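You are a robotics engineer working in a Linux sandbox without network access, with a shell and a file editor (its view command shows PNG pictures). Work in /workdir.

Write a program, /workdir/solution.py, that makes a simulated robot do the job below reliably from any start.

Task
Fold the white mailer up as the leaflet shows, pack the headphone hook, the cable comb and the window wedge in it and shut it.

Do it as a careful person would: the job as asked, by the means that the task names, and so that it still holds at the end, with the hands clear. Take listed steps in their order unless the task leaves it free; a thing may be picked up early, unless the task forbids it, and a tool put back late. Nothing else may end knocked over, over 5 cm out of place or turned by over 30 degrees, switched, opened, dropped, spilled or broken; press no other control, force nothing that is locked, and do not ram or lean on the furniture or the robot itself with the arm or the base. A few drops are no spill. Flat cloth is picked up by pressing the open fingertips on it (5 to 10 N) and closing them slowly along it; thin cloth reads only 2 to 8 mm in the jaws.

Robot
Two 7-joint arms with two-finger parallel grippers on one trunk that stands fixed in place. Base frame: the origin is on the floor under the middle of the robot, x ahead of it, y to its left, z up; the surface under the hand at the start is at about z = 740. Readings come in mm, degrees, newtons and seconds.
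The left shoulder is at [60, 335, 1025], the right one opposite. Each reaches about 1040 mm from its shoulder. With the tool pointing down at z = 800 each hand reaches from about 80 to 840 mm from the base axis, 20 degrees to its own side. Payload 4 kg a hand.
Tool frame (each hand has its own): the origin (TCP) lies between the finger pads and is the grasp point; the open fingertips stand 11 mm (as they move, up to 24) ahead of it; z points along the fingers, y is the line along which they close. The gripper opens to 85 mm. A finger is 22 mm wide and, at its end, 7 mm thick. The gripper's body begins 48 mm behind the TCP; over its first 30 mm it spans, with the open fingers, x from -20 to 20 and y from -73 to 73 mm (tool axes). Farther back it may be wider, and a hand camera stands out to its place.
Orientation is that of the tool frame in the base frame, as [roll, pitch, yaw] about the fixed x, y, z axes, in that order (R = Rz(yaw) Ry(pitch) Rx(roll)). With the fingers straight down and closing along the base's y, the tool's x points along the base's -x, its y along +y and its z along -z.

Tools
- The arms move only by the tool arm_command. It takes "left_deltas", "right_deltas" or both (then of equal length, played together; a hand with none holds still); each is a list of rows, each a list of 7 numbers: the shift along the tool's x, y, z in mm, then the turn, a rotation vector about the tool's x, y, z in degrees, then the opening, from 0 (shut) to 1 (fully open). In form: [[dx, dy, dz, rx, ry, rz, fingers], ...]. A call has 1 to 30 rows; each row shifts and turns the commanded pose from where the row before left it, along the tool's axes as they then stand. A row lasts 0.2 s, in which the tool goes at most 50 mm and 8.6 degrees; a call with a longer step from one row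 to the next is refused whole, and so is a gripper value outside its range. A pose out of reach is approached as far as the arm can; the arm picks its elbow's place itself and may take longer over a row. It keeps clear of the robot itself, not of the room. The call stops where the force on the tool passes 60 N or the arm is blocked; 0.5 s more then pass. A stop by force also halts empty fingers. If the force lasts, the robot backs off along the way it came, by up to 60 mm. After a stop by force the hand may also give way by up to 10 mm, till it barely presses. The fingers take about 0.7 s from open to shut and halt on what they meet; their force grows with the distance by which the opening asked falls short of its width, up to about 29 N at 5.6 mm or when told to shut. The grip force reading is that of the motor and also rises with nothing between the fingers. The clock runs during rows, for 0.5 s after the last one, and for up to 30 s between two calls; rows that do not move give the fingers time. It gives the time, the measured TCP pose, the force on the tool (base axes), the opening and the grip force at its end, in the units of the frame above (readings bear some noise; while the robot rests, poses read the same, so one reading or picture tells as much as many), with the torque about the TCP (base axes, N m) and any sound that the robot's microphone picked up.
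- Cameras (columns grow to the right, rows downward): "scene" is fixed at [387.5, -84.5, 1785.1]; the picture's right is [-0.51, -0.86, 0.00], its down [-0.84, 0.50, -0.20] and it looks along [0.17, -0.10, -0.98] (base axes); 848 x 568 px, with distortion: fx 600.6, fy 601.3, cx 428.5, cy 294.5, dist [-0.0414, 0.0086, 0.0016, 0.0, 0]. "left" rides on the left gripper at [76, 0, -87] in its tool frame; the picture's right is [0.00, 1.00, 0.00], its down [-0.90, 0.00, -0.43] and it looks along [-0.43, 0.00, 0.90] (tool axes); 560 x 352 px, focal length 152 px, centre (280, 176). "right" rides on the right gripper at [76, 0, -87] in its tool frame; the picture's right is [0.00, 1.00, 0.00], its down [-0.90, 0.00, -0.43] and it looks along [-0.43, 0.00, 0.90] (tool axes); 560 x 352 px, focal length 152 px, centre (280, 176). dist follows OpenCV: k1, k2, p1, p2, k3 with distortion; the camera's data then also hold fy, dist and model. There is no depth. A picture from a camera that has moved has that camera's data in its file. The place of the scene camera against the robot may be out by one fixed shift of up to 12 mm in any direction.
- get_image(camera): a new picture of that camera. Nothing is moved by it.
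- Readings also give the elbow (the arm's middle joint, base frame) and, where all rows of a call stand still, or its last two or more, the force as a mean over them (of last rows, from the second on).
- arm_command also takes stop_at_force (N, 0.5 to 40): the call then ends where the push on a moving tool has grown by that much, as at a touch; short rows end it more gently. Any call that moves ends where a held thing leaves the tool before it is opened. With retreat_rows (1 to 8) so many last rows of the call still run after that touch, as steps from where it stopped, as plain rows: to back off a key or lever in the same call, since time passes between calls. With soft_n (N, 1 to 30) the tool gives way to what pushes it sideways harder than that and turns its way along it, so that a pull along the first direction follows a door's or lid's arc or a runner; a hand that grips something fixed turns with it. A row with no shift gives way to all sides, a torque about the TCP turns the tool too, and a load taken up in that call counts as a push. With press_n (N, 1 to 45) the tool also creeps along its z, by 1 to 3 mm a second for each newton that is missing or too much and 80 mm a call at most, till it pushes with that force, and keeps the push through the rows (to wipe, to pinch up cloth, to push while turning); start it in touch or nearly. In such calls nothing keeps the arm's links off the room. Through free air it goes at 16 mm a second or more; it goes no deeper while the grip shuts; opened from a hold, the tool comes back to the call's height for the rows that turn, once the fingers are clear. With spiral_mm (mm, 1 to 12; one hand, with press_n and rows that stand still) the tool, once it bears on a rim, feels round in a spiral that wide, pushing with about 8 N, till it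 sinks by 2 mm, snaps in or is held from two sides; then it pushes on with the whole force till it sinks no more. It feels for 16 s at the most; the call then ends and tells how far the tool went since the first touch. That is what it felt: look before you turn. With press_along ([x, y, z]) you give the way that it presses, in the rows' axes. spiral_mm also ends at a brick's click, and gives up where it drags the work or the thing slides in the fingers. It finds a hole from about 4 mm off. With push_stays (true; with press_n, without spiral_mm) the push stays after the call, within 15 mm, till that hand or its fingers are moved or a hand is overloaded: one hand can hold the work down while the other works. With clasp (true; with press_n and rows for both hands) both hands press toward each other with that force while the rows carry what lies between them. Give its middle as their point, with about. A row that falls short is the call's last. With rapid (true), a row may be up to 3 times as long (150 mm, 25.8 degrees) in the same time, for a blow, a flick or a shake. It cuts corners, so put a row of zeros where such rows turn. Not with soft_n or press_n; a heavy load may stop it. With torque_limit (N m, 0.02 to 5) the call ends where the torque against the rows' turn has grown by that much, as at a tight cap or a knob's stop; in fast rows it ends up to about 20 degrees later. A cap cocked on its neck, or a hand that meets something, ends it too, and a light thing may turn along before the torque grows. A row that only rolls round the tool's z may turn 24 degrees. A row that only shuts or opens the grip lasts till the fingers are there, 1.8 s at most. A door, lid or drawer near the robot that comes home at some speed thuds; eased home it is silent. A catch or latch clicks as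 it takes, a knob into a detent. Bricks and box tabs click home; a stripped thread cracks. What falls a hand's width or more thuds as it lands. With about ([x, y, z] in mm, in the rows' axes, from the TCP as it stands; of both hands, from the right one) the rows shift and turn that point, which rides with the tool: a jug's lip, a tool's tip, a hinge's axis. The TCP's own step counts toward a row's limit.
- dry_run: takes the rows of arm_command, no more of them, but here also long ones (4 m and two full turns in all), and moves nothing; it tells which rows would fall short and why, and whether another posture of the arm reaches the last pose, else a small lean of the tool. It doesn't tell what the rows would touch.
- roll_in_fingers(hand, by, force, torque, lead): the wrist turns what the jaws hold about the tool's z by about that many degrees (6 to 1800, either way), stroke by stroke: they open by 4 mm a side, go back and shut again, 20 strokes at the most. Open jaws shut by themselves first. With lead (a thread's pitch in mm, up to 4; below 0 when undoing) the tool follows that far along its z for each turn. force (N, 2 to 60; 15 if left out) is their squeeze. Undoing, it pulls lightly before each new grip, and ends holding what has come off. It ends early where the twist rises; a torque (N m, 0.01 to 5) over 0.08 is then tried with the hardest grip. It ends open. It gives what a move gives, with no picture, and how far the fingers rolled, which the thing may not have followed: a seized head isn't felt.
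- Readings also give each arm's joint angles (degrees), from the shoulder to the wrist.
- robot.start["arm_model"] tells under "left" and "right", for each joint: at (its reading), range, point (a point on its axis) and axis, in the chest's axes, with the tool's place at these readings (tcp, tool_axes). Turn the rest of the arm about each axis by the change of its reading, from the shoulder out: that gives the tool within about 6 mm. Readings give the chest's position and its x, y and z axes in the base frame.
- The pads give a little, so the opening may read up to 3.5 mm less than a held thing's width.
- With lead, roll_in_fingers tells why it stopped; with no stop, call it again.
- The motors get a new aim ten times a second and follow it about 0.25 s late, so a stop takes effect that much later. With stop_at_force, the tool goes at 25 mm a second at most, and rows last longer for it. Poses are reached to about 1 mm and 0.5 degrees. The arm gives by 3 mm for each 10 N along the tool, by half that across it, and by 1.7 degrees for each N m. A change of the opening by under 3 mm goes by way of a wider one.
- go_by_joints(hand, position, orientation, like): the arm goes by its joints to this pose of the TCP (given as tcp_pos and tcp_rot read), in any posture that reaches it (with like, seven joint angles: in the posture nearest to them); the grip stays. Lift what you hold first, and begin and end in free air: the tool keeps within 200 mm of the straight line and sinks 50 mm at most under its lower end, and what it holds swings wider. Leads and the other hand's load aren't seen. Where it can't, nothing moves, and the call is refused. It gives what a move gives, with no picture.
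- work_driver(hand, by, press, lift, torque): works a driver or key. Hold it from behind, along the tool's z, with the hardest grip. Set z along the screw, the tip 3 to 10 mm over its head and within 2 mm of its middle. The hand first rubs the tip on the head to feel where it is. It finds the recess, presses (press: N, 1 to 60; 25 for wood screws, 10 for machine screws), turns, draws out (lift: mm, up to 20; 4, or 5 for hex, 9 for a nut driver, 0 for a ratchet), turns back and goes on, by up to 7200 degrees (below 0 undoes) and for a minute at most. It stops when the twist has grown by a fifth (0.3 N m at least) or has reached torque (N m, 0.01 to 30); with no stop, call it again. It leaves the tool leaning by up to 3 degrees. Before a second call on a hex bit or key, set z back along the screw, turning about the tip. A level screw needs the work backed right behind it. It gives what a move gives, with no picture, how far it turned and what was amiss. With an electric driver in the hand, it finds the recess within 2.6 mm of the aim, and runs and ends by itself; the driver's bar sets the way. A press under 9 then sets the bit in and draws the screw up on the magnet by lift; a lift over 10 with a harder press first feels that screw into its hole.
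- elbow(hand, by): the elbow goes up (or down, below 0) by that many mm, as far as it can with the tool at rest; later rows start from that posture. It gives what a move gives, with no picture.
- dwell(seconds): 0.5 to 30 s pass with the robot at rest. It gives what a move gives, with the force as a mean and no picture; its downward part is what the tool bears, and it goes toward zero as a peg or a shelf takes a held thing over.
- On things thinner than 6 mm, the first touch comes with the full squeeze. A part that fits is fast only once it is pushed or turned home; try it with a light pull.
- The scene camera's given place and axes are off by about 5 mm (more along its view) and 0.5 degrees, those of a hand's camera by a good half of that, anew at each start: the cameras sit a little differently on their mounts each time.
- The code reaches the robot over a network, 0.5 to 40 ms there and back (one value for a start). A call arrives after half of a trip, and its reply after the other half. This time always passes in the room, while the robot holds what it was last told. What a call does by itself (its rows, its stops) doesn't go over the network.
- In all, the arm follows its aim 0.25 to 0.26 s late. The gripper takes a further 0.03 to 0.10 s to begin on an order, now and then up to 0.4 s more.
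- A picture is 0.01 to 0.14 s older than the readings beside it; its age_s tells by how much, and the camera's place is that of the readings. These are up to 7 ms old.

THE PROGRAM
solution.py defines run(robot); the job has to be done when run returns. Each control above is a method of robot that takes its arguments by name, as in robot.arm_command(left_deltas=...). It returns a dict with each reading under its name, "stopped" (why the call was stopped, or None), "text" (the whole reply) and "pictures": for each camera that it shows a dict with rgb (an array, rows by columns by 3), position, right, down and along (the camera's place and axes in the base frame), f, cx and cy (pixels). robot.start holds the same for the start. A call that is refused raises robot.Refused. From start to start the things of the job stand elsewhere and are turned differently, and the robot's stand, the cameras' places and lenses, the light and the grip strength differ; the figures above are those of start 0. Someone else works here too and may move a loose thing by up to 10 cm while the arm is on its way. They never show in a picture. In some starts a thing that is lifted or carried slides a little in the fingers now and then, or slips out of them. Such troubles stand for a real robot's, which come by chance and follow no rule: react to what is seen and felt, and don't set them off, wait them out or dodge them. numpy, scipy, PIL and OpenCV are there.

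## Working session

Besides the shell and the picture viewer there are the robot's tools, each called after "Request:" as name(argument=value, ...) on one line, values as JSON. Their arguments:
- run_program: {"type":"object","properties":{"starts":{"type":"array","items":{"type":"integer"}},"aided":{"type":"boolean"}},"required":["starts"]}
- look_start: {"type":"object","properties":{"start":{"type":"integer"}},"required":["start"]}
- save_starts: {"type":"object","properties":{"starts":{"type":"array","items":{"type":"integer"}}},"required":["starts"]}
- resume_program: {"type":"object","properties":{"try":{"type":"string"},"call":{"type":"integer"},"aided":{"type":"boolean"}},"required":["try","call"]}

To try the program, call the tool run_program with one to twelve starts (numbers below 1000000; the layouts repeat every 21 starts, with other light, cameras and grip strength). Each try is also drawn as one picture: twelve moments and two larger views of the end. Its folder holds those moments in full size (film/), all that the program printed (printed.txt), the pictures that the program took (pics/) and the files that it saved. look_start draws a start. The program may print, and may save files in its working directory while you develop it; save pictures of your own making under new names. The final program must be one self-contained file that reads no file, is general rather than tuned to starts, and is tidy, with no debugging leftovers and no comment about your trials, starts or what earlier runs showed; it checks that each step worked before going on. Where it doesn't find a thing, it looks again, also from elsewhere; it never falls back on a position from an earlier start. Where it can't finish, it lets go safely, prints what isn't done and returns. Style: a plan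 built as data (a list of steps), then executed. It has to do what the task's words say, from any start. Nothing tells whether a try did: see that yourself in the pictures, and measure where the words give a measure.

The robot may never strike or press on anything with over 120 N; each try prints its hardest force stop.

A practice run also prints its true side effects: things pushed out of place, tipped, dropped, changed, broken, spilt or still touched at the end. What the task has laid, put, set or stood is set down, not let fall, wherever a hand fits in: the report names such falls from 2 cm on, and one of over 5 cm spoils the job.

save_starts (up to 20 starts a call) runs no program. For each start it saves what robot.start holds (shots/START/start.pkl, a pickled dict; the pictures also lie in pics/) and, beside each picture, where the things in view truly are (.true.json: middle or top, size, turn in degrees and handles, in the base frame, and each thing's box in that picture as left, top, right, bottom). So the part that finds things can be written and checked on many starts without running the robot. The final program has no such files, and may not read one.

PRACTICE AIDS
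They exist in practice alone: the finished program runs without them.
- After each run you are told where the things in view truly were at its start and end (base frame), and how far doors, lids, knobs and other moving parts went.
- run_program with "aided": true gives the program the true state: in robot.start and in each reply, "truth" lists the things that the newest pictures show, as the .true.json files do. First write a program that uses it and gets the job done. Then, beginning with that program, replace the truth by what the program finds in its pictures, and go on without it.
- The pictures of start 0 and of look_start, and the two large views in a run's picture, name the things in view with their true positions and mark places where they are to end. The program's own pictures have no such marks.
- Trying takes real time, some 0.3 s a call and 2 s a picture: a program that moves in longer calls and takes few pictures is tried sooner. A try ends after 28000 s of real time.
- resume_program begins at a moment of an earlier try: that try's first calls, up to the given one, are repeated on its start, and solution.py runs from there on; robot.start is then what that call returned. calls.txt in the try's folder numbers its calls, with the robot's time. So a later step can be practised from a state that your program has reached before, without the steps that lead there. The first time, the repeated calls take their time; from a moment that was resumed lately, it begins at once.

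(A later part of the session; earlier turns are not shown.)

Request:
run_program(starts=[525,528,529,530,531,533,534,535,538,542,543,545], aided=false)

```text
start 525: the program ran to its end; ended at 645 s after 456 calls; force stops 0; side effects: none; picture: runs/066_start525/film.png
truly, at the start (base frame, mm): white mailer middle [510.0, -74.0, 741.0], turned -65.0 degrees; headphone hook middle [498.0, -472.0, 748.0], turned -146.0 degrees; white mailer inside top [514.0, -73.0, 743.0], turned -65.0 degrees; cable comb middle [618.0, 187.0, 748.0], turned 54.0 degrees; window wedge middle [799.0, -292.0, 748.0], turned -115.0 degrees; white mailer left back ear middle [540.0, 66.0, 741.0], turned to 0.0 degrees (shut 90.0, open 0.0); white mailer left lid wing middle [624.0, 95.0, 741.0], turned to 0.0 degrees (shut 90.0, open 0.0); white mailer left wall top middle [443.0, 70.0, 741.0], turned to 0.0 degrees (shut 90.0, open 0.0); white mailer left outer wall middle [458.0, 39.0, 741.0], turned to -0.0 degrees (shut 90.0, open 0.0); white mailer left inner wall middle [428.0, 102.0, 741.0], turned to 0.0 degrees (shut 90.0, open 0.0); white mailer back wall middle [590.0, -37.0, 741.0], turned to -0.0 degrees (shut 90.0, open 0.0); white mailer lid middle [668.0, -1.0, 741.0], turned to -0.0 degrees (shut 90.0, open 0.0); white mailer left front ear middle [383.0, -7.0, 741.0], turned to -0.0 degrees (shut 90.0, open 0.0); white mailer right front ear middle [480.0, -215.0, 741.0], turned to -0.0 degrees (shut 90.0, open 0.0); white mailer tuck flap middle [743.0, 34.0, 741.0], turned to -0.0 degrees (shut 90.0, open 0.0); white mailer right inner wall middle [592.0, -250.0, 741.0], turned to 0.0 degrees (shut 90.0, open 0.0)
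truly, at the end (base frame, mm): white mailer middle [579.0, 0.0, 741.0], turned -89.0 degrees; white mailer right wall top middle [582.0, -90.0, 805.0], turned to 89.6 degrees (shut 90.0, open 0.0); white mailer left wall top middle [577.0, 90.0, 804.0], turned to 92.6 degrees (shut 90.0, open 0.0); white mailer right outer wall middle [582.0, -94.0, 773.0], turned to 89.6 degrees (shut 90.0, open 0.0); white mailer left outer wall middle [577.0, 93.0, 773.0], turned to 89.6 degrees (shut 90.0, open 0.0); white mailer right inner wall middle [582.0, -87.0, 774.0], turned to 89.7 degrees (shut 90.0, open 0.0); white mailer right lid wing middle [582.0, -79.0, 780.0], turned to 97.6 degrees (shut 90.0, open 0.0); white mailer left inner wall middle [577.0, 86.0, 773.0], turned to 86.7 degrees (shut 90.0, open 0.0); white mailer lid middle [580.0, 0.0, 803.0], turned to 90.6 degrees (shut 90.0, open 0.0); white mailer tuck flap middle [526.0, -2.0, 774.0], turned to 89.0 degrees (shut 90.0, open 0.0); white mailer front wall middle [522.0, -2.0, 773.0], turned to 88.9 degrees (shut 90.0, open 0.0); white mailer back wall middle [636.0, 1.0, 773.0], turned to 90.8 degrees (shut 90.0, open 0.0)
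truly, parts that move: white mailer left back ear turns from 90 (shut) to 0 (open) degrees: 0 at the start, -34.2 to 155.4 on the way, 89.5 at the end; white mailer left lid wing turns from 90 (shut) to 0 (open) degrees: 0 at the start, 0 to 171.2 on the way, 97.9 at the end; white mailer left wall top turns from 90 (shut) to 0 (open) degrees: 0 at the start, -1.2 to 98.3 on the way, 92.6 at the end; white mailer left outer wall turns from 90 (shut) to 0 (open) degrees: -0 at the start, -0.1 to 90.4 on the way, 89.6 at the end; white mailer left inner wall turns from 90 (shut) to 0 (open) degrees: 0 at the start, 0 to 109.1 on the way, 86.7 at the end; white mailer back wall turns from 90 (shut) to 0 (open) degrees: -0 at the start, -0.1 to 149.8 on the way, 90.8 at the end; white mailer lid turns from 90 (shut) to 0 (open) degrees: -0 at the start, -7 to 90.6 on the way, 90.6 at the end; white mailer left front ear turns from 90 (shut) to 0 (open) degrees: -0 at the start, -4.5 to 162.1 on the way, 89.5 at the end
The mailer is folded, packed and shut.

start 528: the program ran to its end; ended at 776 s after 503 calls; force stops 0; side effects: none; picture: runs/066_start528/film.png
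truly, at the start (base frame, mm): white mailer middle [442.0, -50.0, 741.0], turned -81.0 degrees; headphone hook middle [517.0, -354.0, 748.0], turned -140.0 degrees; white mailer inside top [446.0, -49.0, 743.0], turned -81.0 degrees; cable comb middle [777.0, 229.0, 748.0], turned 151.0 degrees; window wedge middle [733.0, -222.0, 748.0], turned -152.0 degrees; white mailer left outer wall middle [424.0, 74.0, 741.0], turned to -0.0 degrees (shut 90.0, open 0.0); white mailer left wall top middle [418.0, 108.0, 741.0], turned to 0.0 degrees (shut 90.0, open 0.0); white mailer right inner wall middle [472.0, -242.0, 741.0], turned to 0.0 degrees (shut 90.0, open 0.0); white mailer left back ear middle [511.0, 77.0, 741.0], turned to 0.0 degrees (shut 90.0, open 0.0); white mailer left inner wall middle [413.0, 142.0, 741.0], turned to 0.0 degrees (shut 90.0, open 0.0); white mailer right wall top middle [467.0, -208.0, 741.0], turned to 0.0 degrees (shut 90.0, open 0.0); white mailer right outer wall middle [461.0, -174.0, 741.0], turned to -0.0 degrees (shut 90.0, open 0.0); white mailer left front ear middle [339.0, 51.0, 741.0], turned to -0.0 degrees (shut 90.0, open 0.0); white mailer right front ear middle [374.0, -177.0, 741.0], turned to -0.0 degrees (shut 90.0, open 0.0); white mailer right back ear middle [545.0, -151.0, 741.0], turned to 0.0 degrees (shut 90.0, open 0.0); white mailer back wall middle [530.0, -37.0, 741.0], turned to -0.0 degrees (shut 90.0, open 0.0)
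truly, at the end (base frame, mm): white mailer middle [617.0, -14.0, 741.0], turned -85.0 degrees; headphone hook middle [517.0, -354.0, 748.0], turned -140.0 degrees; white mailer inside top [621.0, -14.0, 743.0], turned -85.0 degrees; cable comb middle [686.0, 389.0, 748.0], turned -180.0 degrees; white mailer right wall top middle [626.0, -104.0, 805.0], turned to 82.2 degrees (shut 90.0, open 0.0); white mailer right lid wing middle [694.0, -112.0, 859.0], turned to 10.7 degrees (shut 90.0, open 0.0); white mailer left lid wing middle [679.0, 97.0, 859.0], turned to 0.6 degrees (shut 90.0, open 0.0); white mailer left wall top middle [603.0, 139.0, 749.0], turned to 122.7 degrees (shut 90.0, open 0.0); white mailer left front ear middle [576.0, 72.0, 773.0], turned to 91.5 degrees (shut 90.0, open 0.0); white mailer right outer wall middle [626.0, -107.0, 773.0], turned to 89.6 degrees (shut 90.0, open 0.0); white mailer right inner wall middle [626.0, -100.0, 774.0], turned to 97.1 degrees (shut 90.0, open 0.0); white mailer left inner wall middle [606.0, 107.0, 748.0], turned to 59.5 degrees (shut 90.0, open 0.0); white mailer left outer wall middle [606.0, 110.0, 744.0], turned to 3.8 degrees (shut 90.0, open 0.0); white mailer right back ear middle [661.0, -100.0, 774.0], turned to 89.5 degrees (shut 90.0, open 0.0); white mailer left back ear middle [644.0, 79.0, 774.0], turned to 90.4 degrees (shut 90.0, open 0.0); white mailer front wall middle [559.0, -19.0, 773.0], turned to 86.2 degrees (shut 90.0, open 0.0)
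truly, parts that move: white mailer left outer wall turns from 90 (shut) to 0 (open) degrees: -0 at the start, -1.9 to 90.4 on the way, 3.8 at the end; white mailer left wall top turns from 90 (shut) to 0 (open) degrees: 0 at the start, -1.2 to 146.1 on the way, 122.7 at the end; white mailer right inner wall turns from 90 (shut) to 0 (open) degrees: 0 at the start, 0 to 121.9 on the way, 97.1 at the end; white mailer left back ear turns from 90 (shut) to 0 (open) degrees: 0 at the start, -35.7 to 157.3 on the way, 90.4 at the end; white mailer left inner wall turns from 90 (shut) to 0 (open) degrees: 0 at the start, 0 to 82.4 on the way, 59.5 at the end; white mailer right wall top turns from 90 (shut) to 0 (open) degrees: 0 at the start, 0 to 90.8 on the way, 82.2 at the end; white mailer right outer wall turns from 90 (shut) to 0 (open) degrees: -0 at the start, -0.2 to 90.4 on the way, 89.6 at the end; white mailer left front ear turns from 90 (shut) to 0 (open) degrees: -0 at the start, -2.4 to 162.8 on the way, 91.5 at the end
get the window wedge out of the way: the move has stopped: stopped in row 7 (right hand): the held thing left the tool; the commanded pose is now the measured one
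roll the left wall in: the inner wall is wedged between the fingers
roll the left wall in: the inner wall is wedged between the fingers
roll the left wall in: the tabs have not clicked
roll the left wall in: the tabs have not clicked
Not done: roll the left wall in; pack the headphone hook; pack the cable comb; pack the window wedge; fold the tuck flap; fold the right wing; fold the left wing; shut the lid

start 529: the program ran to its end; ended at 712 s after 525 calls; force stops 0; side effects: none; picture: runs/066_start529/film.png
truly, at the start (base frame, mm): white mailer middle [561.0, 2.0, 741.0], turned -64.0 degrees; headphone hook middle [889.0, -206.0, 748.0], turned -48.0 degrees; white mailer inside top [564.0, 3.0, 743.0], turned -64.0 degrees; cable comb middle [631.0, 307.0, 748.0], turned 136.0 degrees; window wedge middle [693.0, -263.0, 748.0], turned -112.0 degrees; white mailer left wall top middle [491.0, 146.0, 741.0], turned to 0.0 degrees (shut 90.0, open 0.0); white mailer left inner wall middle [477.0, 177.0, 741.0], turned to 0.0 degrees (shut 90.0, open 0.0); white mailer left outer wall middle [506.0, 114.0, 741.0], turned to -0.0 degrees (shut 90.0, open 0.0); white mailer left back ear middle [589.0, 143.0, 741.0], turned to 0.0 degrees (shut 90.0, open 0.0); white mailer right front ear middle [532.0, -140.0, 741.0], turned to -0.0 degrees (shut 90.0, open 0.0); white mailer left front ear middle [433.0, 68.0, 741.0], turned to -0.0 degrees (shut 90.0, open 0.0); white mailer left lid wing middle [673.0, 172.0, 741.0], turned to 0.0 degrees (shut 90.0, open 0.0); white mailer right wall top middle [630.0, -142.0, 741.0], turned to 0.0 degrees (shut 90.0, open 0.0); white mailer right outer wall middle [615.0, -111.0, 741.0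], turned to -0.0 degrees (shut 90.0, open 0.0); white mailer right inner wall middle [645.0, -173.0, 741.0], turned to 0.0 degrees (shut 90.0, open 0.0); white mailer back wall middle [640.0, 40.0, 741.0], turned to -0.0 degrees (shut 90.0, open 0.0)
truly, at the end (base frame, mm): white mailer middle [568.0, 23.0, 741.0], turned -88.0 degrees; white mailer right wall top middle [571.0, -67.0, 804.0], turned to 91.5 degrees (shut 90.0, open 0.0); white mailer left wall top middle [566.0, 113.0, 804.0], turned to 92.7 degrees (shut 90.0, open 0.0); white mailer right outer wall middle [571.0, -71.0, 773.0], turned to 89.6 degrees (shut 90.0, open 0.0); white mailer left outer wall middle [565.0, 116.0, 773.0], turned to 89.6 degrees (shut 90.0, open 0.0); white mailer right inner wall middle [571.0, -64.0, 773.0], turned to 87.8 degrees (shut 90.0, open 0.0); white mailer right lid wing middle [575.0, -58.0, 780.0], turned to 92.8 degrees (shut 90.0, open 0.0); white mailer left inner wall middle [566.0, 109.0, 773.0], turned to 86.6 degrees (shut 90.0, open 0.0); white mailer lid middle [572.0, 23.0, 803.0], turned to 93.6 degrees (shut 90.0, open 0.0); white mailer front wall middle [512.0, 21.0, 773.0], turned to 89.4 degrees (shut 90.0, open 0.0); white mailer tuck flap middle [516.0, 21.0, 773.0], turned to 85.7 degrees (shut 90.0, open 0.0); white mailer back wall middle [626.0, 25.0, 773.0], turned to 88.2 degrees (shut 90.0, open 0.0)
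truly, parts that move: white mailer left wall top turns from 90 (shut) to 0 (open) degrees: 0 at the start, -1.2 to 98.3 on the way, 92.7 at the end; white mailer left inner wall turns from 90 (shut) to 0 (open) degrees: 0 at the start, 0 to 109.3 on the way, 86.6 at the end; white mailer left outer wall turns from 90 (shut) to 0 (open) degrees: -0 at the start, -0.1 to 90.4 on the way, 89.6 at the end; white mailer left back ear turns from 90 (shut) to 0 (open) degrees: 0 at the start, -32.1 to 158.4 on the way, 89.5 at the end; white mailer right front ear turns from 90 (shut) to 0 (open) degrees: -0 at the start, -4.6 to 159.7 on the way, 89.5 at the end; white mailer left front ear turns from 90 (shut) to 0 (open) degrees: -0 at the start, -4.6 to 162.4 on the way, 89.5 at the end; white mailer left lid wing turns from 90 (shut) to 0 (open) degrees: 0 at the start, 0 to 170.4 on the way, 97.7 at the end; white mailer right wall top turns from 90 (shut) to 0 (open) degrees: 0 at the start, 0 to 94.6 on the way, 91.5 at the end
fold the back wall up: the back panel stands at only -1 degrees
pack the window wedge: the window wedge is not in the fingers
The mailer is folded, packed and shut.

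start 530: the program ran to its end; ended at 672 s after 457 calls; force stops 0; side effects: none; picture: runs/066_start530/film.png
truly, at the start (base frame, mm): white mailer middle [557.0, -41.0, 741.0], turned -62.0 degrees; headphone hook middle [557.0, -318.0, 748.0], turned -71.0 degrees; white mailer inside top [561.0, -39.0, 743.0], turned -62.0 degrees; cable comb middle [747.0, 212.0, 748.0], turned -49.0 degrees; window wedge middle [684.0, -424.0, 748.0], turned -52.0 degrees; white mailer left wall top middle [482.0, 100.0, 741.0], turned to 0.0 degrees (shut 90.0, open 0.0); white mailer left inner wall middle [466.0, 131.0, 741.0], turned to 0.0 degrees (shut 90.0, open 0.0); white mailer left outer wall middle [499.0, 70.0, 741.0], turned to -0.0 degrees (shut 90.0, open 0.0); white mailer left front ear middle [427.0, 20.0, 741.0], turned to -0.0 degrees (shut 90.0, open 0.0); white mailer left back ear middle [580.0, 101.0, 741.0], turned to 0.0 degrees (shut 90.0, open 0.0); white mailer right front ear middle [534.0, -183.0, 741.0], turned to -0.0 degrees (shut 90.0, open 0.0); white mailer right inner wall middle [648.0, -213.0, 741.0], turned to 0.0 degrees (shut 90.0, open 0.0); white mailer right wall top middle [632.0, -182.0, 741.0], turned to 0.0 degrees (shut 90.0, open 0.0); white mailer front wall middle [479.0, -82.0, 741.0], turned to 0.0 degrees (shut 90.0, open 0.0); white mailer right outer wall middle [615.0, -152.0, 741.0], turned to -0.0 degrees (shut 90.0, open 0.0); white mailer back wall middle [635.0, 0.0, 741.0], turned to -0.0 degrees (shut 90.0, open 0.0)
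truly, at the end (base frame, mm): white mailer middle [563.0, -12.0, 741.0], turned -87.0 degrees; white mailer right wall top middle [568.0, -102.0, 805.0], turned to 89.7 degrees (shut 90.0, open 0.0); white mailer left wall top middle [559.0, 79.0, 804.0], turned to 92.7 degrees (shut 90.0, open 0.0); white mailer right outer wall middle [568.0, -105.0, 773.0], turned to 89.6 degrees (shut 90.0, open 0.0); white mailer left outer wall middle [559.0, 82.0, 773.0], turned to 89.6 degrees (shut 90.0, open 0.0); white mailer right inner wall middle [567.0, -98.0, 774.0], turned to 89.7 degrees (shut 90.0, open 0.0); white mailer right lid wing middle [568.0, -91.0, 781.0], turned to 96.9 degrees (shut 90.0, open 0.0); white mailer left inner wall middle [559.0, 75.0, 773.0], turned to 86.6 degrees (shut 90.0, open 0.0); white mailer left lid wing middle [561.0, 67.0, 781.0], turned to 98.2 degrees (shut 90.0, open 0.0); white mailer lid middle [565.0, -12.0, 804.0], turned to 90.7 degrees (shut 90.0, open 0.0); white mailer tuck flap middle [510.0, -14.0, 775.0], turned to 88.7 degrees (shut 90.0, open 0.0); white mailer front wall middle [506.0, -14.0, 773.0], turned to 88.3 degrees (shut 90.0, open 0.0); white mailer back wall middle [620.0, -9.0, 773.0], turned to 90.1 degrees (shut 90.0, open 0.0)
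truly, parts that move: white mailer left wall top turns from 90 (shut) to 0 (open) degrees: 0 at the start, -1.2 to 99 on the way, 92.7 at the end; white mailer left inner wall turns from 90 (shut) to 0 (open) degrees: 0 at the start, 0 to 108.9 on the way, 86.6 at the end; white mailer left outer wall turns from 90 (shut) to 0 (open) degrees: -0 at the start, -0 to 90.4 on the way, 89.6 at the end; white mailer left front ear turns from 90 (shut) to 0 (open) degrees: -0 at the start, -2.7 to 162.3 on the way, 89.5 at the end; white mailer left back ear turns from 90 (shut) to 0 (open) degrees: 0 at the start, -32.9 to 156.6 on the way, 89.5 at the end; white mailer right front ear turns from 90 (shut) to 0 (open) degrees: -0 at the start, -2.7 to 160 on the way, 89.5 at the end; white mailer right inner wall turns from 90 (shut) to 0 (open) degrees: 0 at the start, 0 to 122.2 on the way, 89.7 at the end; white mailer right wall top turns from 90 (shut) to 0 (open) degrees: 0 at the start, 0 to 91.3 on the way, 89.7 at the end
The mailer is folded, packed and shut.

start 531: the program ran to its end; ended at 642 s after 458 calls; force stops 0; side effects: none; picture: runs/066_start531/film.png
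truly, at the start (base frame, mm): white mailer middle [472.0, -72.0, 741.0], turned -72.0 degrees; headphone hook middle [585.0, -369.0, 748.0], turned -111.0 degrees; white mailer inside top [475.0, -71.0, 743.0], turned -72.0 degrees; cable comb middle [480.0, 174.0, 748.0], turned 112.0 degrees; window wedge middle [695.0, -216.0, 748.0], turned 77.0 degrees; white mailer left back ear middle [518.0, 64.0, 741.0], turned to 0.0 degrees (shut 90.0, open 0.0); white mailer left lid wing middle [605.0, 83.0, 741.0], turned to 0.0 degrees (shut 90.0, open 0.0); white mailer left wall top middle [422.0, 80.0, 741.0], turned to 0.0 degrees (shut 90.0, open 0.0); white mailer left inner wall middle [411.0, 112.0, 741.0], turned to 0.0 degrees (shut 90.0, open 0.0); white mailer left outer wall middle [432.0, 47.0, 741.0], turned to -0.0 degrees (shut 90.0, open 0.0); white mailer right inner wall middle [532.0, -256.0, 741.0], turned to 0.0 degrees (shut 90.0, open 0.0); white mailer right front ear middle [425.0, -208.0, 741.0], turned to -0.0 degrees (shut 90.0, open 0.0); white mailer right wall top middle [522.0, -224.0, 741.0], turned to 0.0 degrees (shut 90.0, open 0.0); white mailer right outer wall middle [511.0, -191.0, 741.0], turned to -0.0 degrees (shut 90.0, open 0.0); white mailer back wall middle [555.0, -44.0, 741.0], turned to -0.0 degrees (shut 90.0, open 0.0); white mailer lid middle [637.0, -17.0, 741.0], turned to -0.0 degrees (shut 90.0, open 0.0)
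truly, at the end (base frame, mm): white mailer middle [569.0, 0.0, 741.0], turned -86.0 degrees; white mailer right wall top middle [575.0, -90.0, 804.0], turned to 91.5 degrees (shut 90.0, open 0.0); white mailer left wall top middle [562.0, 90.0, 804.0], turned to 92.6 degrees (shut 90.0, open 0.0); white mailer right outer wall middle [575.0, -93.0, 773.0], turned to 89.6 degrees (shut 90.0, open 0.0); white mailer left outer wall middle [562.0, 93.0, 773.0], turned to 89.6 degrees (shut 90.0, open 0.0); white mailer right lid wing middle [574.0, -80.0, 781.0], turned to 95.7 degrees (shut 90.0, open 0.0); white mailer left lid wing middle [563.0, 79.0, 781.0], turned to 95.6 degrees (shut 90.0, open 0.0); white mailer right inner wall middle [575.0, -86.0, 773.0], turned to 87.9 degrees (shut 90.0, open 0.0); white mailer left inner wall middle [563.0, 86.0, 773.0], turned to 86.8 degrees (shut 90.0, open 0.0); white mailer lid middle [569.0, 0.0, 804.0], turned to 89.1 degrees (shut 90.0, open 0.0); white mailer tuck flap middle [515.0, -4.0, 776.0], turned to 90.5 degrees (shut 90.0, open 0.0); white mailer front wall middle [512.0, -4.0, 773.0], turned to 89.1 degrees (shut 90.0, open 0.0); white mailer back wall middle [624.0, 4.0, 773.0], turned to 91.2 degrees (shut 90.0, open 0.0); leaflet middle [870.0, 3.0, 873.0], turned -94.0 degrees
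truly, parts that move: white mailer left back ear turns from 90 (shut) to 0 (open) degrees: 0 at the start, -38.3 to 156.3 on the way, 89.5 at the end; white mailer left lid wing turns from 90 (shut) to 0 (open) degrees: 0 at the start, 0 to 168.8 on the way, 95.6 at the end; white mailer left wall top turns from 90 (shut) to 0 (open) degrees: 0 at the start, -1.3 to 99.2 on the way, 92.6 at the end; white mailer left inner wall turns from 90 (shut) to 0 (open) degrees: 0 at the start, 0 to 108.1 on the way, 86.8 at the end; white mailer left outer wall turns from 90 (shut) to 0 (open) degrees: -0 at the start, -0.1 to 90.4 on the way, 89.6 at the end; white mailer right inner wall turns from 90 (shut) to 0 (open) degrees: 0 at the start, 0 to 121.3 on the way, 87.9 at the end; white mailer right front ear turns from 90 (shut) to 0 (open) degrees: -0 at the start, -3.3 to 159.5 on the way, 89.5 at the end; white mailer right wall top turns from 90 (shut) to 0 (open) degrees: 0 at the start, 0 to 94.8 on the way, 91.5 at the end
The mailer is folded, packed and shut.

start 533: the program ran to its end; ended at 751 s after 571 calls; force stops 0; side effects: none; picture: runs/066_start533/film.png
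truly, at the start (base frame, mm): white mailer middle [634.0, 8.0, 741.0], turned 74.0 degrees; headphone hook middle [572.0, -291.0, 748.0], turned -46.0 degrees; white mailer inside top [631.0, 9.0, 743.0], turned 74.0 degrees; cable comb middle [572.0, 311.0, 748.0], turned 18.0 degrees; window wedge middle [713.0, -199.0, 748.0], turned 47.0 degrees; white mailer left inner wall middle [580.0, -178.0, 741.0], turned to 0.0 degrees (shut 90.0, open 0.0); white mailer left wall top middle [590.0, -145.0, 741.0], turned to 0.0 degrees (shut 90.0, open 0.0); white mailer left back ear middle [519.0, -78.0, 741.0], turned to 0.0 degrees (shut 90.0, open 0.0); white mailer left outer wall middle [599.0, -112.0, 741.0], turned to -0.0 degrees (shut 90.0, open 0.0); white mailer left lid wing middle [437.0, -44.0, 741.0], turned to 0.0 degrees (shut 90.0, open 0.0); white mailer left front ear middle [685.0, -127.0, 741.0], turned to -0.0 degrees (shut 90.0, open 0.0); white mailer back wall middle [550.0, 33.0, 741.0], turned to -0.0 degrees (shut 90.0, open 0.0); white mailer right lid wing middle [496.0, 158.0, 741.0], turned to 0.0 degrees (shut 90.0, open 0.0); white mailer tuck flap middle [388.0, 80.0, 741.0], turned to -0.0 degrees (shut 90.0, open 0.0); white mailer lid middle [467.0, 57.0, 741.0], turned to -0.0 degrees (shut 90.0, open 0.0); white mailer front wall middle [719.0, -17.0, 741.0], turned to 0.0 degrees (shut 90.0, open 0.0)
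truly, at the end (base frame, mm): white mailer middle [567.0, 9.0, 741.0], turned -90.0 degrees; white mailer left wall top middle [567.0, 99.0, 804.0], turned to 93.6 degrees (shut 90.0, open 0.0); white mailer right wall top middle [566.0, -82.0, 804.0], turned to 90.7 degrees (shut 90.0, open 0.0); white mailer left outer wall middle [567.0, 102.0, 773.0], turned to 89.6 degrees (shut 90.0, open 0.0); white mailer right outer wall middle [566.0, -85.0, 773.0], turned to 89.6 degrees (shut 90.0, open 0.0); white mailer left lid wing middle [567.0, 88.0, 781.0], turned to 95.4 degrees (shut 90.0, open 0.0); white mailer right lid wing middle [566.0, -73.0, 781.0], turned to 90.7 degrees (shut 90.0, open 0.0); white mailer left inner wall middle [567.0, 95.0, 773.0], turned to 85.7 degrees (shut 90.0, open 0.0); white mailer right inner wall middle [566.0, -78.0, 773.0], turned to 88.7 degrees (shut 90.0, open 0.0); white mailer lid middle [567.0, 9.0, 804.0], turned to 89.3 degrees (shut 90.0, open 0.0); white mailer tuck flap middle [513.0, 9.0, 775.0], turned to 90.2 degrees (shut 90.0, open 0.0); white mailer front wall middle [509.0, 9.0, 773.0], turned to 88.1 degrees (shut 90.0, open 0.0); white mailer back wall middle [623.0, 8.0, 773.0], turned to 91.2 degrees (shut 90.0, open 0.0); leaflet middle [899.0, 162.0, 873.0], turned -73.0 degrees
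truly, parts that move: white mailer left inner wall turns from 90 (shut) to 0 (open) degrees: 0 at the start, 0 to 109.2 on the way, 85.7 at the end; white mailer left wall top turns from 90 (shut) to 0 (open) degrees: 0 at the start, -1.3 to 98 on the way, 93.6 at the end; white mailer left back ear turns from 90 (shut) to 0 (open) degrees: 0 at the start, -28.6 to 156.9 on the way, 89.5 at the end; white mailer left outer wall turns from 90 (shut) to 0 (open) degrees: -0 at the start, -0 to 90.4 on the way, 89.6 at the end; white mailer left lid wing turns from 90 (shut) to 0 (open) degrees: 0 at the start, -1.5 to 167.2 on the way, 95.4 at the end; white mailer left front ear turns from 90 (shut) to 0 (open) degrees: -0 at the start, -4.3 to 163.5 on the way, 89.5 at the end; white mailer back wall turns from 90 (shut) to 0 (open) degrees: -0 at the start, -0.1 to 148.5 on the way, 91.2 at the end; white mailer right lid wing turns from 90 (shut) to 0 (open) degrees: 0 at the start, 0 to 158.7 on the way, 90.7 at the end
The mailer is folded, packed and shut.

start 534: the program ran to its end; ended at 656 s after 474 calls; force stops 0; side effects: none; picture: runs/066_start534/film.png
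truly, at the start (base frame, mm): white mailer middle [506.0, 53.0, 741.0], turned -90.0 degrees; headphone hook middle [598.0, -248.0, 748.0], turned 156.0 degrees; white mailer inside top [510.0, 53.0, 743.0], turned -90.0 degrees; cable comb middle [725.0, 258.0, 748.0], turned -5.0 degrees; window wedge middle [635.0, -130.0, 748.0], turned 28.0 degrees; white mailer left wall top middle [505.0, 213.0, 741.0], turned to 0.0 degrees (shut 90.0, open 0.0); white mailer left outer wall middle [505.0, 178.0, 741.0], turned to -0.0 degrees (shut 90.0, open 0.0); white mailer left inner wall middle [505.0, 247.0, 741.0], turned to 0.0 degrees (shut 90.0, open 0.0); white mailer left front ear middle [419.0, 168.0, 741.0], turned to -0.0 degrees (shut 90.0, open 0.0); white mailer left back ear middle [592.0, 169.0, 741.0], turned to 0.0 degrees (shut 90.0, open 0.0); white mailer right inner wall middle [507.0, -141.0, 741.0], turned to 0.0 degrees (shut 90.0, open 0.0); white mailer front wall middle [418.0, 53.0, 741.0], turned to 0.0 degrees (shut 90.0, open 0.0); white mailer back wall middle [594.0, 54.0, 741.0], turned to -0.0 degrees (shut 90.0, open 0.0); white mailer left lid wing middle [680.0, 159.0, 741.0], turned to 0.0 degrees (shut 90.0, open 0.0); white mailer right wall top middle [507.0, -107.0, 741.0], turned to 0.0 degrees (shut 90.0, open 0.0); white mailer right outer wall middle [507.0, -72.0, 741.0], turned to -0.0 degrees (shut 90.0, open 0.0)
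truly, at the end (base frame, mm): white mailer middle [570.0, 16.0, 741.0], turned -90.0 degrees; white mailer right wall top middle [570.0, -75.0, 805.0], turned to 89.2 degrees (shut 90.0, open 0.0); white mailer left wall top middle [569.0, 106.0, 804.0], turned to 91.1 degrees (shut 90.0, open 0.0); white mailer right outer wall middle [570.0, -78.0, 773.0], turned to 89.6 degrees (shut 90.0, open 0.0); white mailer left outer wall middle [569.0, 109.0, 773.0], turned to 89.6 degrees (shut 90.0, open 0.0); white mailer right inner wall middle [570.0, -71.0, 774.0], turned to 90.1 degrees (shut 90.0, open 0.0); white mailer right lid wing middle [571.0, -64.0, 781.0], turned to 97.1 degrees (shut 90.0, open 0.0); white mailer left inner wall middle [570.0, 102.0, 773.0], turned to 88.3 degrees (shut 90.0, open 0.0); white mailer lid middle [571.0, 16.0, 804.0], turned to 90.3 degrees (shut 90.0, open 0.0); white mailer tuck flap middle [516.0, 15.0, 775.0], turned to 89.3 degrees (shut 90.0, open 0.0); white mailer front wall middle [513.0, 15.0, 773.0], turned to 89.4 degrees (shut 90.0, open 0.0); white mailer back wall middle [626.0, 16.0, 773.0], turned to 90.6 degrees (shut 90.0, open 0.0)
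truly, parts that move: white mailer left wall top turns from 90 (shut) to 0 (open) degrees: 0 at the start, -1.3 to 92.8 on the way, 91.1 at the end; white mailer left outer wall turns from 90 (shut) to 0 (open) degrees: -0 at the start, -0.1 to 90.4 on the way, 89.6 at the end; white mailer left inner wall turns from 90 (shut) to 0 (open) degrees: 0 at the start, 0 to 109.4 on the way, 88.3 at the end; white mailer left front ear turns from 90 (shut) to 0 (open) degrees: -0 at the start, -5 to 161.6 on the way, 89.5 at the end; white mailer left back ear turns from 90 (shut) to 0 (open) degrees: 0 at the start, -35.4 to 156.3 on the way, 89.5 at the end; white mailer right inner wall turns from 90 (shut) to 0 (open) degrees: 0 at the start, 0 to 121.5 on the way, 90.1 at the end; white mailer front wall turns from 90 (shut) to 0 (open) degrees: 0 at the start, 0 to 137.3 on the way, 89.4 at the end; white mailer back wall turns from 90 (shut) to 0 (open) degrees: -0 at the start, -0.1 to 150.1 on the way, 90.6 at the end
The mailer is folded, packed and shut.

start 535: the program ran to its end; ended at 641 s after 456 calls; force stops 0; side effects: none; picture: runs/066_start535/film.png
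truly, at the start (base frame, mm): white mailer middle [498.0, -157.0, 741.0], turned -75.0 degrees; headphone hook middle [715.0, -377.0, 748.0], turned -25.0 degrees; white mailer inside top [502.0, -156.0, 743.0], turned -75.0 degrees; cable comb middle [672.0, 113.0, 748.0], turned 21.0 degrees; window wedge middle [787.0, -270.0, 748.0], turned -8.0 degrees; white mailer right inner wall middle [549.0, -344.0, 741.0], turned to 0.0 degrees (shut 90.0, open 0.0); white mailer right wall top middle [540.0, -311.0, 741.0], turned to 0.0 degrees (shut 90.0, open 0.0); white mailer right outer wall middle [531.0, -278.0, 741.0], turned to -0.0 degrees (shut 90.0, open 0.0); white mailer right front ear middle [444.0, -290.0, 741.0], turned to -0.0 degrees (shut 90.0, open 0.0); white mailer right back ear middle [612.0, -245.0, 741.0], turned to 0.0 degrees (shut 90.0, open 0.0); white mailer left inner wall middle [448.0, 31.0, 741.0], turned to 0.0 degrees (shut 90.0, open 0.0); white mailer left wall top middle [457.0, -3.0, 741.0], turned to 0.0 degrees (shut 90.0, open 0.0); white mailer left front ear middle [385.0, -68.0, 741.0], turned to -0.0 degrees (shut 90.0, open 0.0); white mailer left outer wall middle [466.0, -36.0, 741.0], turned to -0.0 degrees (shut 90.0, open 0.0); white mailer front wall middle [414.0, -180.0, 741.0], turned to 0.0 degrees (shut 90.0, open 0.0); white mailer right lid wing middle [694.0, -213.0, 741.0], turned to 0.0 degrees (shut 90.0, open 0.0)
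truly, at the end (base frame, mm): white mailer middle [579.0, 2.0, 741.0], turned -89.0 degrees; white mailer right wall top middle [580.0, -89.0, 805.0], turned to 89.7 degrees (shut 90.0, open 0.0); white mailer left wall top middle [578.0, 92.0, 804.0], turned to 93.1 degrees (shut 90.0, open 0.0); white mailer right outer wall middle [580.0, -92.0, 773.0], turned to 89.6 degrees (shut 90.0, open 0.0); white mailer left outer wall middle [578.0, 95.0, 773.0], turned to 89.6 degrees (shut 90.0, open 0.0); white mailer right lid wing middle [581.0, -78.0, 781.0], turned to 96.8 degrees (shut 90.0, open 0.0); white mailer left lid wing middle [579.0, 80.0, 781.0], turned to 97.6 degrees (shut 90.0, open 0.0); white mailer left inner wall middle [578.0, 88.0, 773.0], turned to 86.2 degrees (shut 90.0, open 0.0); white mailer lid middle [580.0, 2.0, 804.0], turned to 90.0 degrees (shut 90.0, open 0.0); white mailer tuck flap middle [525.0, 1.0, 776.0], turned to 89.6 degrees (shut 90.0, open 0.0); white mailer front wall middle [522.0, 1.0, 773.0], turned to 89.1 degrees (shut 90.0, open 0.0); white mailer back wall middle [635.0, 2.0, 773.0], turned to 90.5 degrees (shut 90.0, open 0.0)
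truly, parts that move: white mailer right inner wall turns from 90 (shut) to 0 (open) degrees: 0 at the start, 0 to 121.2 on the way, 89.7 at the end; white mailer right wall top turns from 90 (shut) to 0 (open) degrees: 0 at the start, 0 to 92.3 on the way, 89.7 at the end; white mailer right outer wall turns from 90 (shut) to 0 (open) degrees: -0 at the start, -0 to 90.4 on the way, 89.6 at the end; white mailer right front ear turns from 90 (shut) to 0 (open) degrees: -0 at the start, -3.1 to 159.8 on the way, 89.5 at the end; white mailer right back ear turns from 90 (shut) to 0 (open) degrees: 0 at the start, -34.7 to 158.2 on the way, 89.5 at the end; white mailer left inner wall turns from 90 (shut) to 0 (open) degrees: 0 at the start, 0 to 108.4 on the way, 86.2 at the end; white mailer left wall top turns from 90 (shut) to 0 (open) degrees: 0 at the start, -1.3 to 98.1 on the way, 93.1 at the end; white mailer left front ear turns from 90 (shut) to 0 (open) degrees: -0 at the start, -3.1 to 162.8 on the way, 89.5 at the end
The mailer is folded, packed and shut.

start 538: the program ran to its end; ended at 660 s after 483 calls; force stops 0; side effects: none; picture: runs/066_start538/film.png
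truly, at the start (base frame, mm): white mailer middle [495.0, 50.0, 741.0], turned -108.0 degrees; headphone hook middle [774.0, -231.0, 748.0], turned -90.0 degrees; white mailer inside top [498.0, 49.0, 743.0], turned -108.0 degrees; cable comb middle [756.0, 283.0, 748.0], turned -49.0 degrees; window wedge middle [570.0, -171.0, 748.0], turned -160.0 degrees; white mailer left wall top middle [544.0, 202.0, 741.0], turned to 0.0 degrees (shut 90.0, open 0.0); white mailer left front ear middle [448.0, 187.0, 741.0], turned to -0.0 degrees (shut 90.0, open 0.0); white mailer left inner wall middle [555.0, 235.0, 741.0], turned to 0.0 degrees (shut 90.0, open 0.0); white mailer left outer wall middle [533.0, 169.0, 741.0], turned to -0.0 degrees (shut 90.0, open 0.0); white mailer right inner wall middle [434.0, -134.0, 741.0], turned to 0.0 degrees (shut 90.0, open 0.0); white mailer right back ear middle [541.0, -86.0, 741.0], turned to 0.0 degrees (shut 90.0, open 0.0); white mailer right wall top middle [445.0, -102.0, 741.0], turned to 0.0 degrees (shut 90.0, open 0.0); white mailer right outer wall middle [456.0, -68.0, 741.0], turned to -0.0 degrees (shut 90.0, open 0.0); white mailer left back ear middle [613.0, 133.0, 741.0], turned to 0.0 degrees (shut 90.0, open 0.0); white mailer right lid wing middle [628.0, -104.0, 741.0], turned to 0.0 degrees (shut 90.0, open 0.0); white mailer front wall middle [411.0, 78.0, 741.0], turned to 0.0 degrees (shut 90.0, open 0.0)
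truly, at the end (base frame, mm): white mailer middle [579.0, 23.0, 741.0], turned -89.0 degrees; white mailer left wall top middle [578.0, 113.0, 804.0], turned to 92.7 degrees (shut 90.0, open 0.0); white mailer right wall top middle [580.0, -68.0, 805.0], turned to 88.9 degrees (shut 90.0, open 0.0); white mailer left outer wall middle [578.0, 116.0, 773.0], turned to 89.6 degrees (shut 90.0, open 0.0); white mailer right outer wall middle [580.0, -71.0, 773.0], turned to 89.6 degrees (shut 90.0, open 0.0); white mailer left lid wing middle [580.0, 101.0, 781.0], turned to 98.3 degrees (shut 90.0, open 0.0); white mailer left inner wall middle [578.0, 109.0, 773.0], turned to 86.7 degrees (shut 90.0, open 0.0); white mailer right inner wall middle [580.0, -64.0, 774.0], turned to 90.5 degrees (shut 90.0, open 0.0); white mailer right lid wing middle [581.0, -56.0, 781.0], turned to 98.3 degrees (shut 90.0, open 0.0); white mailer lid middle [580.0, 23.0, 804.0], turned to 90.5 degrees (shut 90.0, open 0.0); white mailer tuck flap middle [526.0, 22.0, 775.0], turned to 89.0 degrees (shut 90.0, open 0.0); white mailer front wall middle [522.0, 22.0, 773.0], turned to 89.0 degrees (shut 90.0, open 0.0); white mailer back wall middle [636.0, 23.0, 773.0], turned to 90.3 degrees (shut 90.0, open 0.0)
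truly, parts that move: white mailer left wall top turns from 90 (shut) to 0 (open) degrees: 0 at the start, -1.2 to 98.5 on the way, 92.7 at the end; white mailer left front ear turns from 90 (shut) to 0 (open) degrees: -0 at the start, -3.3 to 162.9 on the way, 89.5 at the end; white mailer left inner wall turns from 90 (shut) to 0 (open) degrees: 0 at the start, 0 to 107.8 on the way, 86.7 at the end; white mailer left outer wall turns from 90 (shut) to 0 (open) degrees: -0 at the start, -0 to 90.4 on the way, 89.6 at the end; white mailer right inner wall turns from 90 (shut) to 0 (open) degrees: 0 at the start, 0 to 121.4 on the way, 90.5 at the end; white mailer right back ear turns from 90 (shut) to 0 (open) degrees: 0 at the start, -34.5 to 157.1 on the way, 89.5 at the end; white mailer right wall top turns from 90 (shut) to 0 (open) degrees: 0 at the start, 0 to 91.7 on the way, 88.9 at the end; white mailer right outer wall turns from 90 (shut) to 0 (open) degrees: -0 at the start, -0 to 90.4 on the way, 89.6 at the end
The window wedge is not where it was seen; going to it anew.
The window wedge is not where it was seen; going to it anew.
The mailer is folded, packed and shut.

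start 542: the program ran to its end; ended at 624 s after 457 calls; force stops 0; side effects: none; picture: runs/066_start542/film.png
truly, at the start (base frame, mm): white mailer middle [576.0, -19.0, 741.0], turned -107.0 degrees; headphone hook middle [632.0, -395.0, 748.0], turned -97.0 degrees; white mailer inside top [580.0, -20.0, 743.0], turned -107.0 degrees; cable comb middle [601.0, 286.0, 748.0], turned 123.0 degrees; window wedge middle [856.0, -304.0, 748.0], turned 117.0 degrees; white mailer right inner wall middle [521.0, -205.0, 741.0], turned to 0.0 degrees (shut 90.0, open 0.0); white mailer right wall top middle [530.0, -172.0, 741.0], turned to 0.0 degrees (shut 90.0, open 0.0); white mailer right outer wall middle [540.0, -138.0, 741.0], turned to -0.0 degrees (shut 90.0, open 0.0); white mailer right back ear middle [626.0, -154.0, 741.0], turned to 0.0 degrees (shut 90.0, open 0.0); white mailer left front ear middle [526.0, 116.0, 741.0], turned to -0.0 degrees (shut 90.0, open 0.0); white mailer front wall middle [492.0, 6.0, 741.0], turned to 0.0 degrees (shut 90.0, open 0.0); white mailer right front ear middle [460.0, -104.0, 741.0], turned to -0.0 degrees (shut 90.0, open 0.0); white mailer right lid wing middle [714.0, -170.0, 741.0], turned to 0.0 degrees (shut 90.0, open 0.0); white mailer left outer wall middle [612.0, 101.0, 741.0], turned to -0.0 degrees (shut 90.0, open 0.0); white mailer left wall top middle [622.0, 134.0, 741.0], turned to 0.0 degrees (shut 90.0, open 0.0); white mailer left inner wall middle [632.0, 167.0, 741.0], turned to 0.0 degrees (shut 90.0, open 0.0)
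truly, at the end (base frame, mm): white mailer middle [571.0, 0.0, 741.0], turned -86.0 degrees; white mailer left wall top middle [565.0, 90.0, 804.0], turned to 92.8 degrees (shut 90.0, open 0.0); white mailer right wall top middle [577.0, -90.0, 805.0], turned to 89.6 degrees (shut 90.0, open 0.0); white mailer left outer wall middle [565.0, 93.0, 773.0], turned to 89.6 degrees (shut 90.0, open 0.0); white mailer right outer wall middle [577.0, -93.0, 773.0], turned to 89.6 degrees (shut 90.0, open 0.0); white mailer left inner wall middle [565.0, 86.0, 773.0], turned to 86.5 degrees (shut 90.0, open 0.0); white mailer right inner wall middle [577.0, -86.0, 774.0], turned to 89.8 degrees (shut 90.0, open 0.0); white mailer right lid wing middle [577.0, -79.0, 780.0], turned to 96.0 degrees (shut 90.0, open 0.0); white mailer lid middle [572.0, 0.0, 803.0], turned to 91.0 degrees (shut 90.0, open 0.0); white mailer front wall middle [514.0, -4.0, 773.0], turned to 88.7 degrees (shut 90.0, open 0.0); white mailer tuck flap middle [517.0, -4.0, 773.0], turned to 88.5 degrees (shut 90.0, open 0.0); white mailer back wall middle [627.0, 4.0, 773.0], turned to 90.8 degrees (shut 90.0, open 0.0)
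truly, parts that move: white mailer right inner wall turns from 90 (shut) to 0 (open) degrees: 0 at the start, 0 to 120.9 on the way, 89.8 at the end; white mailer right wall top turns from 90 (shut) to 0 (open) degrees: 0 at the start, 0 to 92.5 on the way, 89.6 at the end; white mailer right outer wall turns from 90 (shut) to 0 (open) degrees: -0 at the start, -0.1 to 90.4 on the way, 89.6 at the end; white mailer right back ear turns from 90 (shut) to 0 (open) degrees: 0 at the start, -36 to 156 on the way, 90 at the end; white mailer left front ear turns from 90 (shut) to 0 (open) degrees: -0 at the start, -3.8 to 164.5 on the way, 89.5 at the end; white mailer front wall turns from 90 (shut) to 0 (open) degrees: 0 at the start, 0 to 136.6 on the way, 88.7 at the end; white mailer right front ear turns from 90 (shut) to 0 (open) degrees: -0 at the start, -3.8 to 159.9 on the way, 89.5 at the end; white mailer right lid wing turns from 90 (shut) to 0 (open) degrees: 0 at the start, 0 to 169.7 on the way, 96 at the end
The mailer is folded, packed and shut.

start 543: the program ran to its end; ended at 667 s after 473 calls; force stops 0; side effects: none; picture: runs/066_start543/film.png
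truly, at the start (base frame, mm): white mailer middle [492.0, 4.0, 741.0], turned -85.0 degrees; headphone hook middle [601.0, -299.0, 748.0], turned 107.0 degrees; white mailer inside top [496.0, 4.0, 743.0], turned -85.0 degrees; cable comb middle [636.0, 273.0, 748.0], turned -154.0 degrees; window wedge middle [779.0, -191.0, 748.0], turned -167.0 degrees; white mailer right inner wall middle [509.0, -189.0, 741.0], turned to 0.0 degrees (shut 90.0, open 0.0); white mailer right wall top middle [506.0, -155.0, 741.0], turned to 0.0 degrees (shut 90.0, open 0.0); white mailer right outer wall middle [503.0, -121.0, 741.0], turned to -0.0 degrees (shut 90.0, open 0.0); white mailer left inner wall middle [475.0, 197.0, 741.0], turned to 0.0 degrees (shut 90.0, open 0.0); white mailer left wall top middle [478.0, 163.0, 741.0], turned to 0.0 degrees (shut 90.0, open 0.0); white mailer right front ear middle [415.0, -118.0, 741.0], turned to -0.0 degrees (shut 90.0, open 0.0); white mailer left outer wall middle [481.0, 128.0, 741.0], turned to -0.0 degrees (shut 90.0, open 0.0); white mailer left back ear middle [568.0, 126.0, 741.0], turned to 0.0 degrees (shut 90.0, open 0.0); white mailer right back ear middle [588.0, -103.0, 741.0], turned to 0.0 degrees (shut 90.0, open 0.0); white mailer left front ear middle [395.0, 111.0, 741.0], turned to -0.0 degrees (shut 90.0, open 0.0); white mailer left lid wing middle [657.0, 124.0, 741.0], turned to 0.0 degrees (shut 90.0, open 0.0)
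truly, at the end (base frame, mm): white mailer middle [561.0, 11.0, 741.0], turned -87.0 degrees; white mailer right wall top middle [566.0, -79.0, 805.0], turned to 89.5 degrees (shut 90.0, open 0.0); white mailer left wall top middle [557.0, 101.0, 804.0], turned to 91.9 degrees (shut 90.0, open 0.0); white mailer right outer wall middle [566.0, -83.0, 773.0], turned to 89.6 degrees (shut 90.0, open 0.0); white mailer left outer wall middle [557.0, 104.0, 773.0], turned to 89.6 degrees (shut 90.0, open 0.0); white mailer right inner wall middle [566.0, -75.0, 774.0], turned to 89.9 degrees (shut 90.0, open 0.0); white mailer right lid wing middle [567.0, -68.0, 781.0], turned to 98.3 degrees (shut 90.0, open 0.0); white mailer left inner wall middle [557.0, 97.0, 773.0], turned to 87.4 degrees (shut 90.0, open 0.0); white mailer lid middle [563.0, 11.0, 804.0], turned to 90.4 degrees (shut 90.0, open 0.0); white mailer tuck flap middle [508.0, 8.0, 775.0], turned to 89.0 degrees (shut 90.0, open 0.0); white mailer front wall middle [504.0, 8.0, 773.0], turned to 88.3 degrees (shut 90.0, open 0.0); white mailer back wall middle [618.0, 14.0, 773.0], turned to 90.4 degrees (shut 90.0, open 0.0)
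truly, parts that move: white mailer right inner wall turns from 90 (shut) to 0 (open) degrees: 0 at the start, 0 to 121.2 on the way, 89.9 at the end; white mailer right wall top turns from 90 (shut) to 0 (open) degrees: 0 at the start, 0 to 92.5 on the way, 89.5 at the end; white mailer right outer wall turns from 90 (shut) to 0 (open) degrees: -0 at the start, -0 to 90.4 on the way, 89.6 at the end; white mailer left inner wall turns from 90 (shut) to 0 (open) degrees: 0 at the start, 0 to 109.4 on the way, 87.4 at the end; white mailer left wall top turns from 90 (shut) to 0 (open) degrees: 0 at the start, -1 to 98.2 on the way, 91.9 at the end; white mailer right front ear turns from 90 (shut) to 0 (open) degrees: -0 at the start, -6.6 to 160.2 on the way, 89.5 at the end; white mailer left outer wall turns from 90 (shut) to 0 (open) degrees: -0 at the start, -0.2 to 90.4 on the way, 89.6 at the end; white mailer left back ear turns from 90 (shut) to 0 (open) degrees: 0 at the start, -32.3 to 157 on the way, 89.5 at the end
The mailer is folded, packed and shut.

start 545: the program ran to its end; ended at 733 s after 536 calls; force stops 0; side effects: none; picture: runs/066_start545/film.png
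truly, at the start (base frame, mm): white mailer middle [552.0, -50.0, 741.0], turned -63.0 degrees; headphone hook middle [721.0, -305.0, 748.0], turned 22.0 degrees; white mailer inside top [556.0, -48.0, 743.0], turned -63.0 degrees; cable comb middle [716.0, 305.0, 748.0], turned 111.0 degrees; window wedge middle [765.0, -162.0, 748.0], turned 166.0 degrees; white mailer right front ear middle [527.0, -192.0, 741.0], turned to -0.0 degrees (shut 90.0, open 0.0); white mailer right wall top middle [624.0, -193.0, 741.0], turned to 0.0 degrees (shut 90.0, open 0.0); white mailer right inner wall middle [640.0, -223.0, 741.0], turned to 0.0 degrees (shut 90.0, open 0.0); white mailer right outer wall middle [609.0, -162.0, 741.0], turned to -0.0 degrees (shut 90.0, open 0.0); white mailer left inner wall middle [464.0, 123.0, 741.0], turned to 0.0 degrees (shut 90.0, open 0.0); white mailer front wall middle [474.0, -90.0, 741.0], turned to 0.0 degrees (shut 90.0, open 0.0); white mailer left wall top middle [480.0, 92.0, 741.0], turned to 0.0 degrees (shut 90.0, open 0.0); white mailer left outer wall middle [496.0, 61.0, 741.0], turned to -0.0 degrees (shut 90.0, open 0.0); white mailer left front ear middle [423.0, 13.0, 741.0], turned to -0.0 degrees (shut 90.0, open 0.0); white mailer left back ear middle [577.0, 92.0, 741.0], turned to 0.0 degrees (shut 90.0, open 0.0); white mailer right back ear middle [681.0, -113.0, 741.0], turned to 0.0 degrees (shut 90.0, open 0.0)
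truly, at the end (base frame, mm): white mailer middle [560.0, -2.0, 741.0], turned -87.0 degrees; white mailer right wall top middle [566.0, -92.0, 804.0], turned to 91.2 degrees (shut 90.0, open 0.0); white mailer left wall top middle [555.0, 88.0, 804.0], turned to 92.2 degrees (shut 90.0, open 0.0); white mailer right outer wall middle [566.0, -95.0, 773.0], turned to 89.6 degrees (shut 90.0, open 0.0); white mailer left outer wall middle [555.0, 92.0, 773.0], turned to 89.6 degrees (shut 90.0, open 0.0); white mailer right lid wing middle [565.0, -82.0, 781.0], turned to 95.0 degrees (shut 90.0, open 0.0); white mailer right inner wall middle [566.0, -88.0, 773.0], turned to 88.1 degrees (shut 90.0, open 0.0); white mailer left lid wing middle [556.0, 78.0, 781.0], turned to 95.6 degrees (shut 90.0, open 0.0); white mailer left inner wall middle [555.0, 84.0, 773.0], turned to 87.2 degrees (shut 90.0, open 0.0); white mailer lid middle [561.0, -2.0, 804.0], turned to 89.2 degrees (shut 90.0, open 0.0); white mailer tuck flap middle [506.0, -5.0, 776.0], turned to 90.5 degrees (shut 90.0, open 0.0); white mailer front wall middle [504.0, -5.0, 773.0], turned to 89.1 degrees (shut 90.0, open 0.0); white mailer back wall middle [616.0, 1.0, 773.0], turned to 91.2 degrees (shut 90.0, open 0.0)
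truly, parts that move: white mailer right front ear turns from 90 (shut) to 0 (open) degrees: -0 at the start, -2.1 to 159.9 on the way, 89.5 at the end; white mailer right wall top turns from 90 (shut) to 0 (open) degrees: 0 at the start, 0 to 92.3 on the way, 91.2 at the end; white mailer right inner wall turns from 90 (shut) to 0 (open) degrees: 0 at the start, 0 to 120.9 on the way, 88.1 at the end; white mailer right outer wall turns from 90 (shut) to 0 (open) degrees: -0 at the start, -0 to 90.4 on the way, 89.6 at the end; white mailer left inner wall turns from 90 (shut) to 0 (open) degrees: 0 at the start, 0 to 108.8 on the way, 87.2 at the end; white mailer front wall turns from 90 (shut) to 0 (open) degrees: 0 at the start, 0 to 135.5 on the way, 89.1 at the end; white mailer left wall top turns from 90 (shut) to 0 (open) degrees: 0 at the start, -1.2 to 93.3 on the way, 92.2 at the end; white mailer left outer wall turns from 90 (shut) to 0 (open) degrees: -0 at the start, -0 to 90.4 on the way, 89.6 at the end
get the cable comb out of the way: the cable comb is not in the fingers
pack the window wedge: the move has stopped: stopped in row 10 (right hand): the held thing left the tool; the commanded pose is now the measured one
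The mailer is folded, packed and shut.
```

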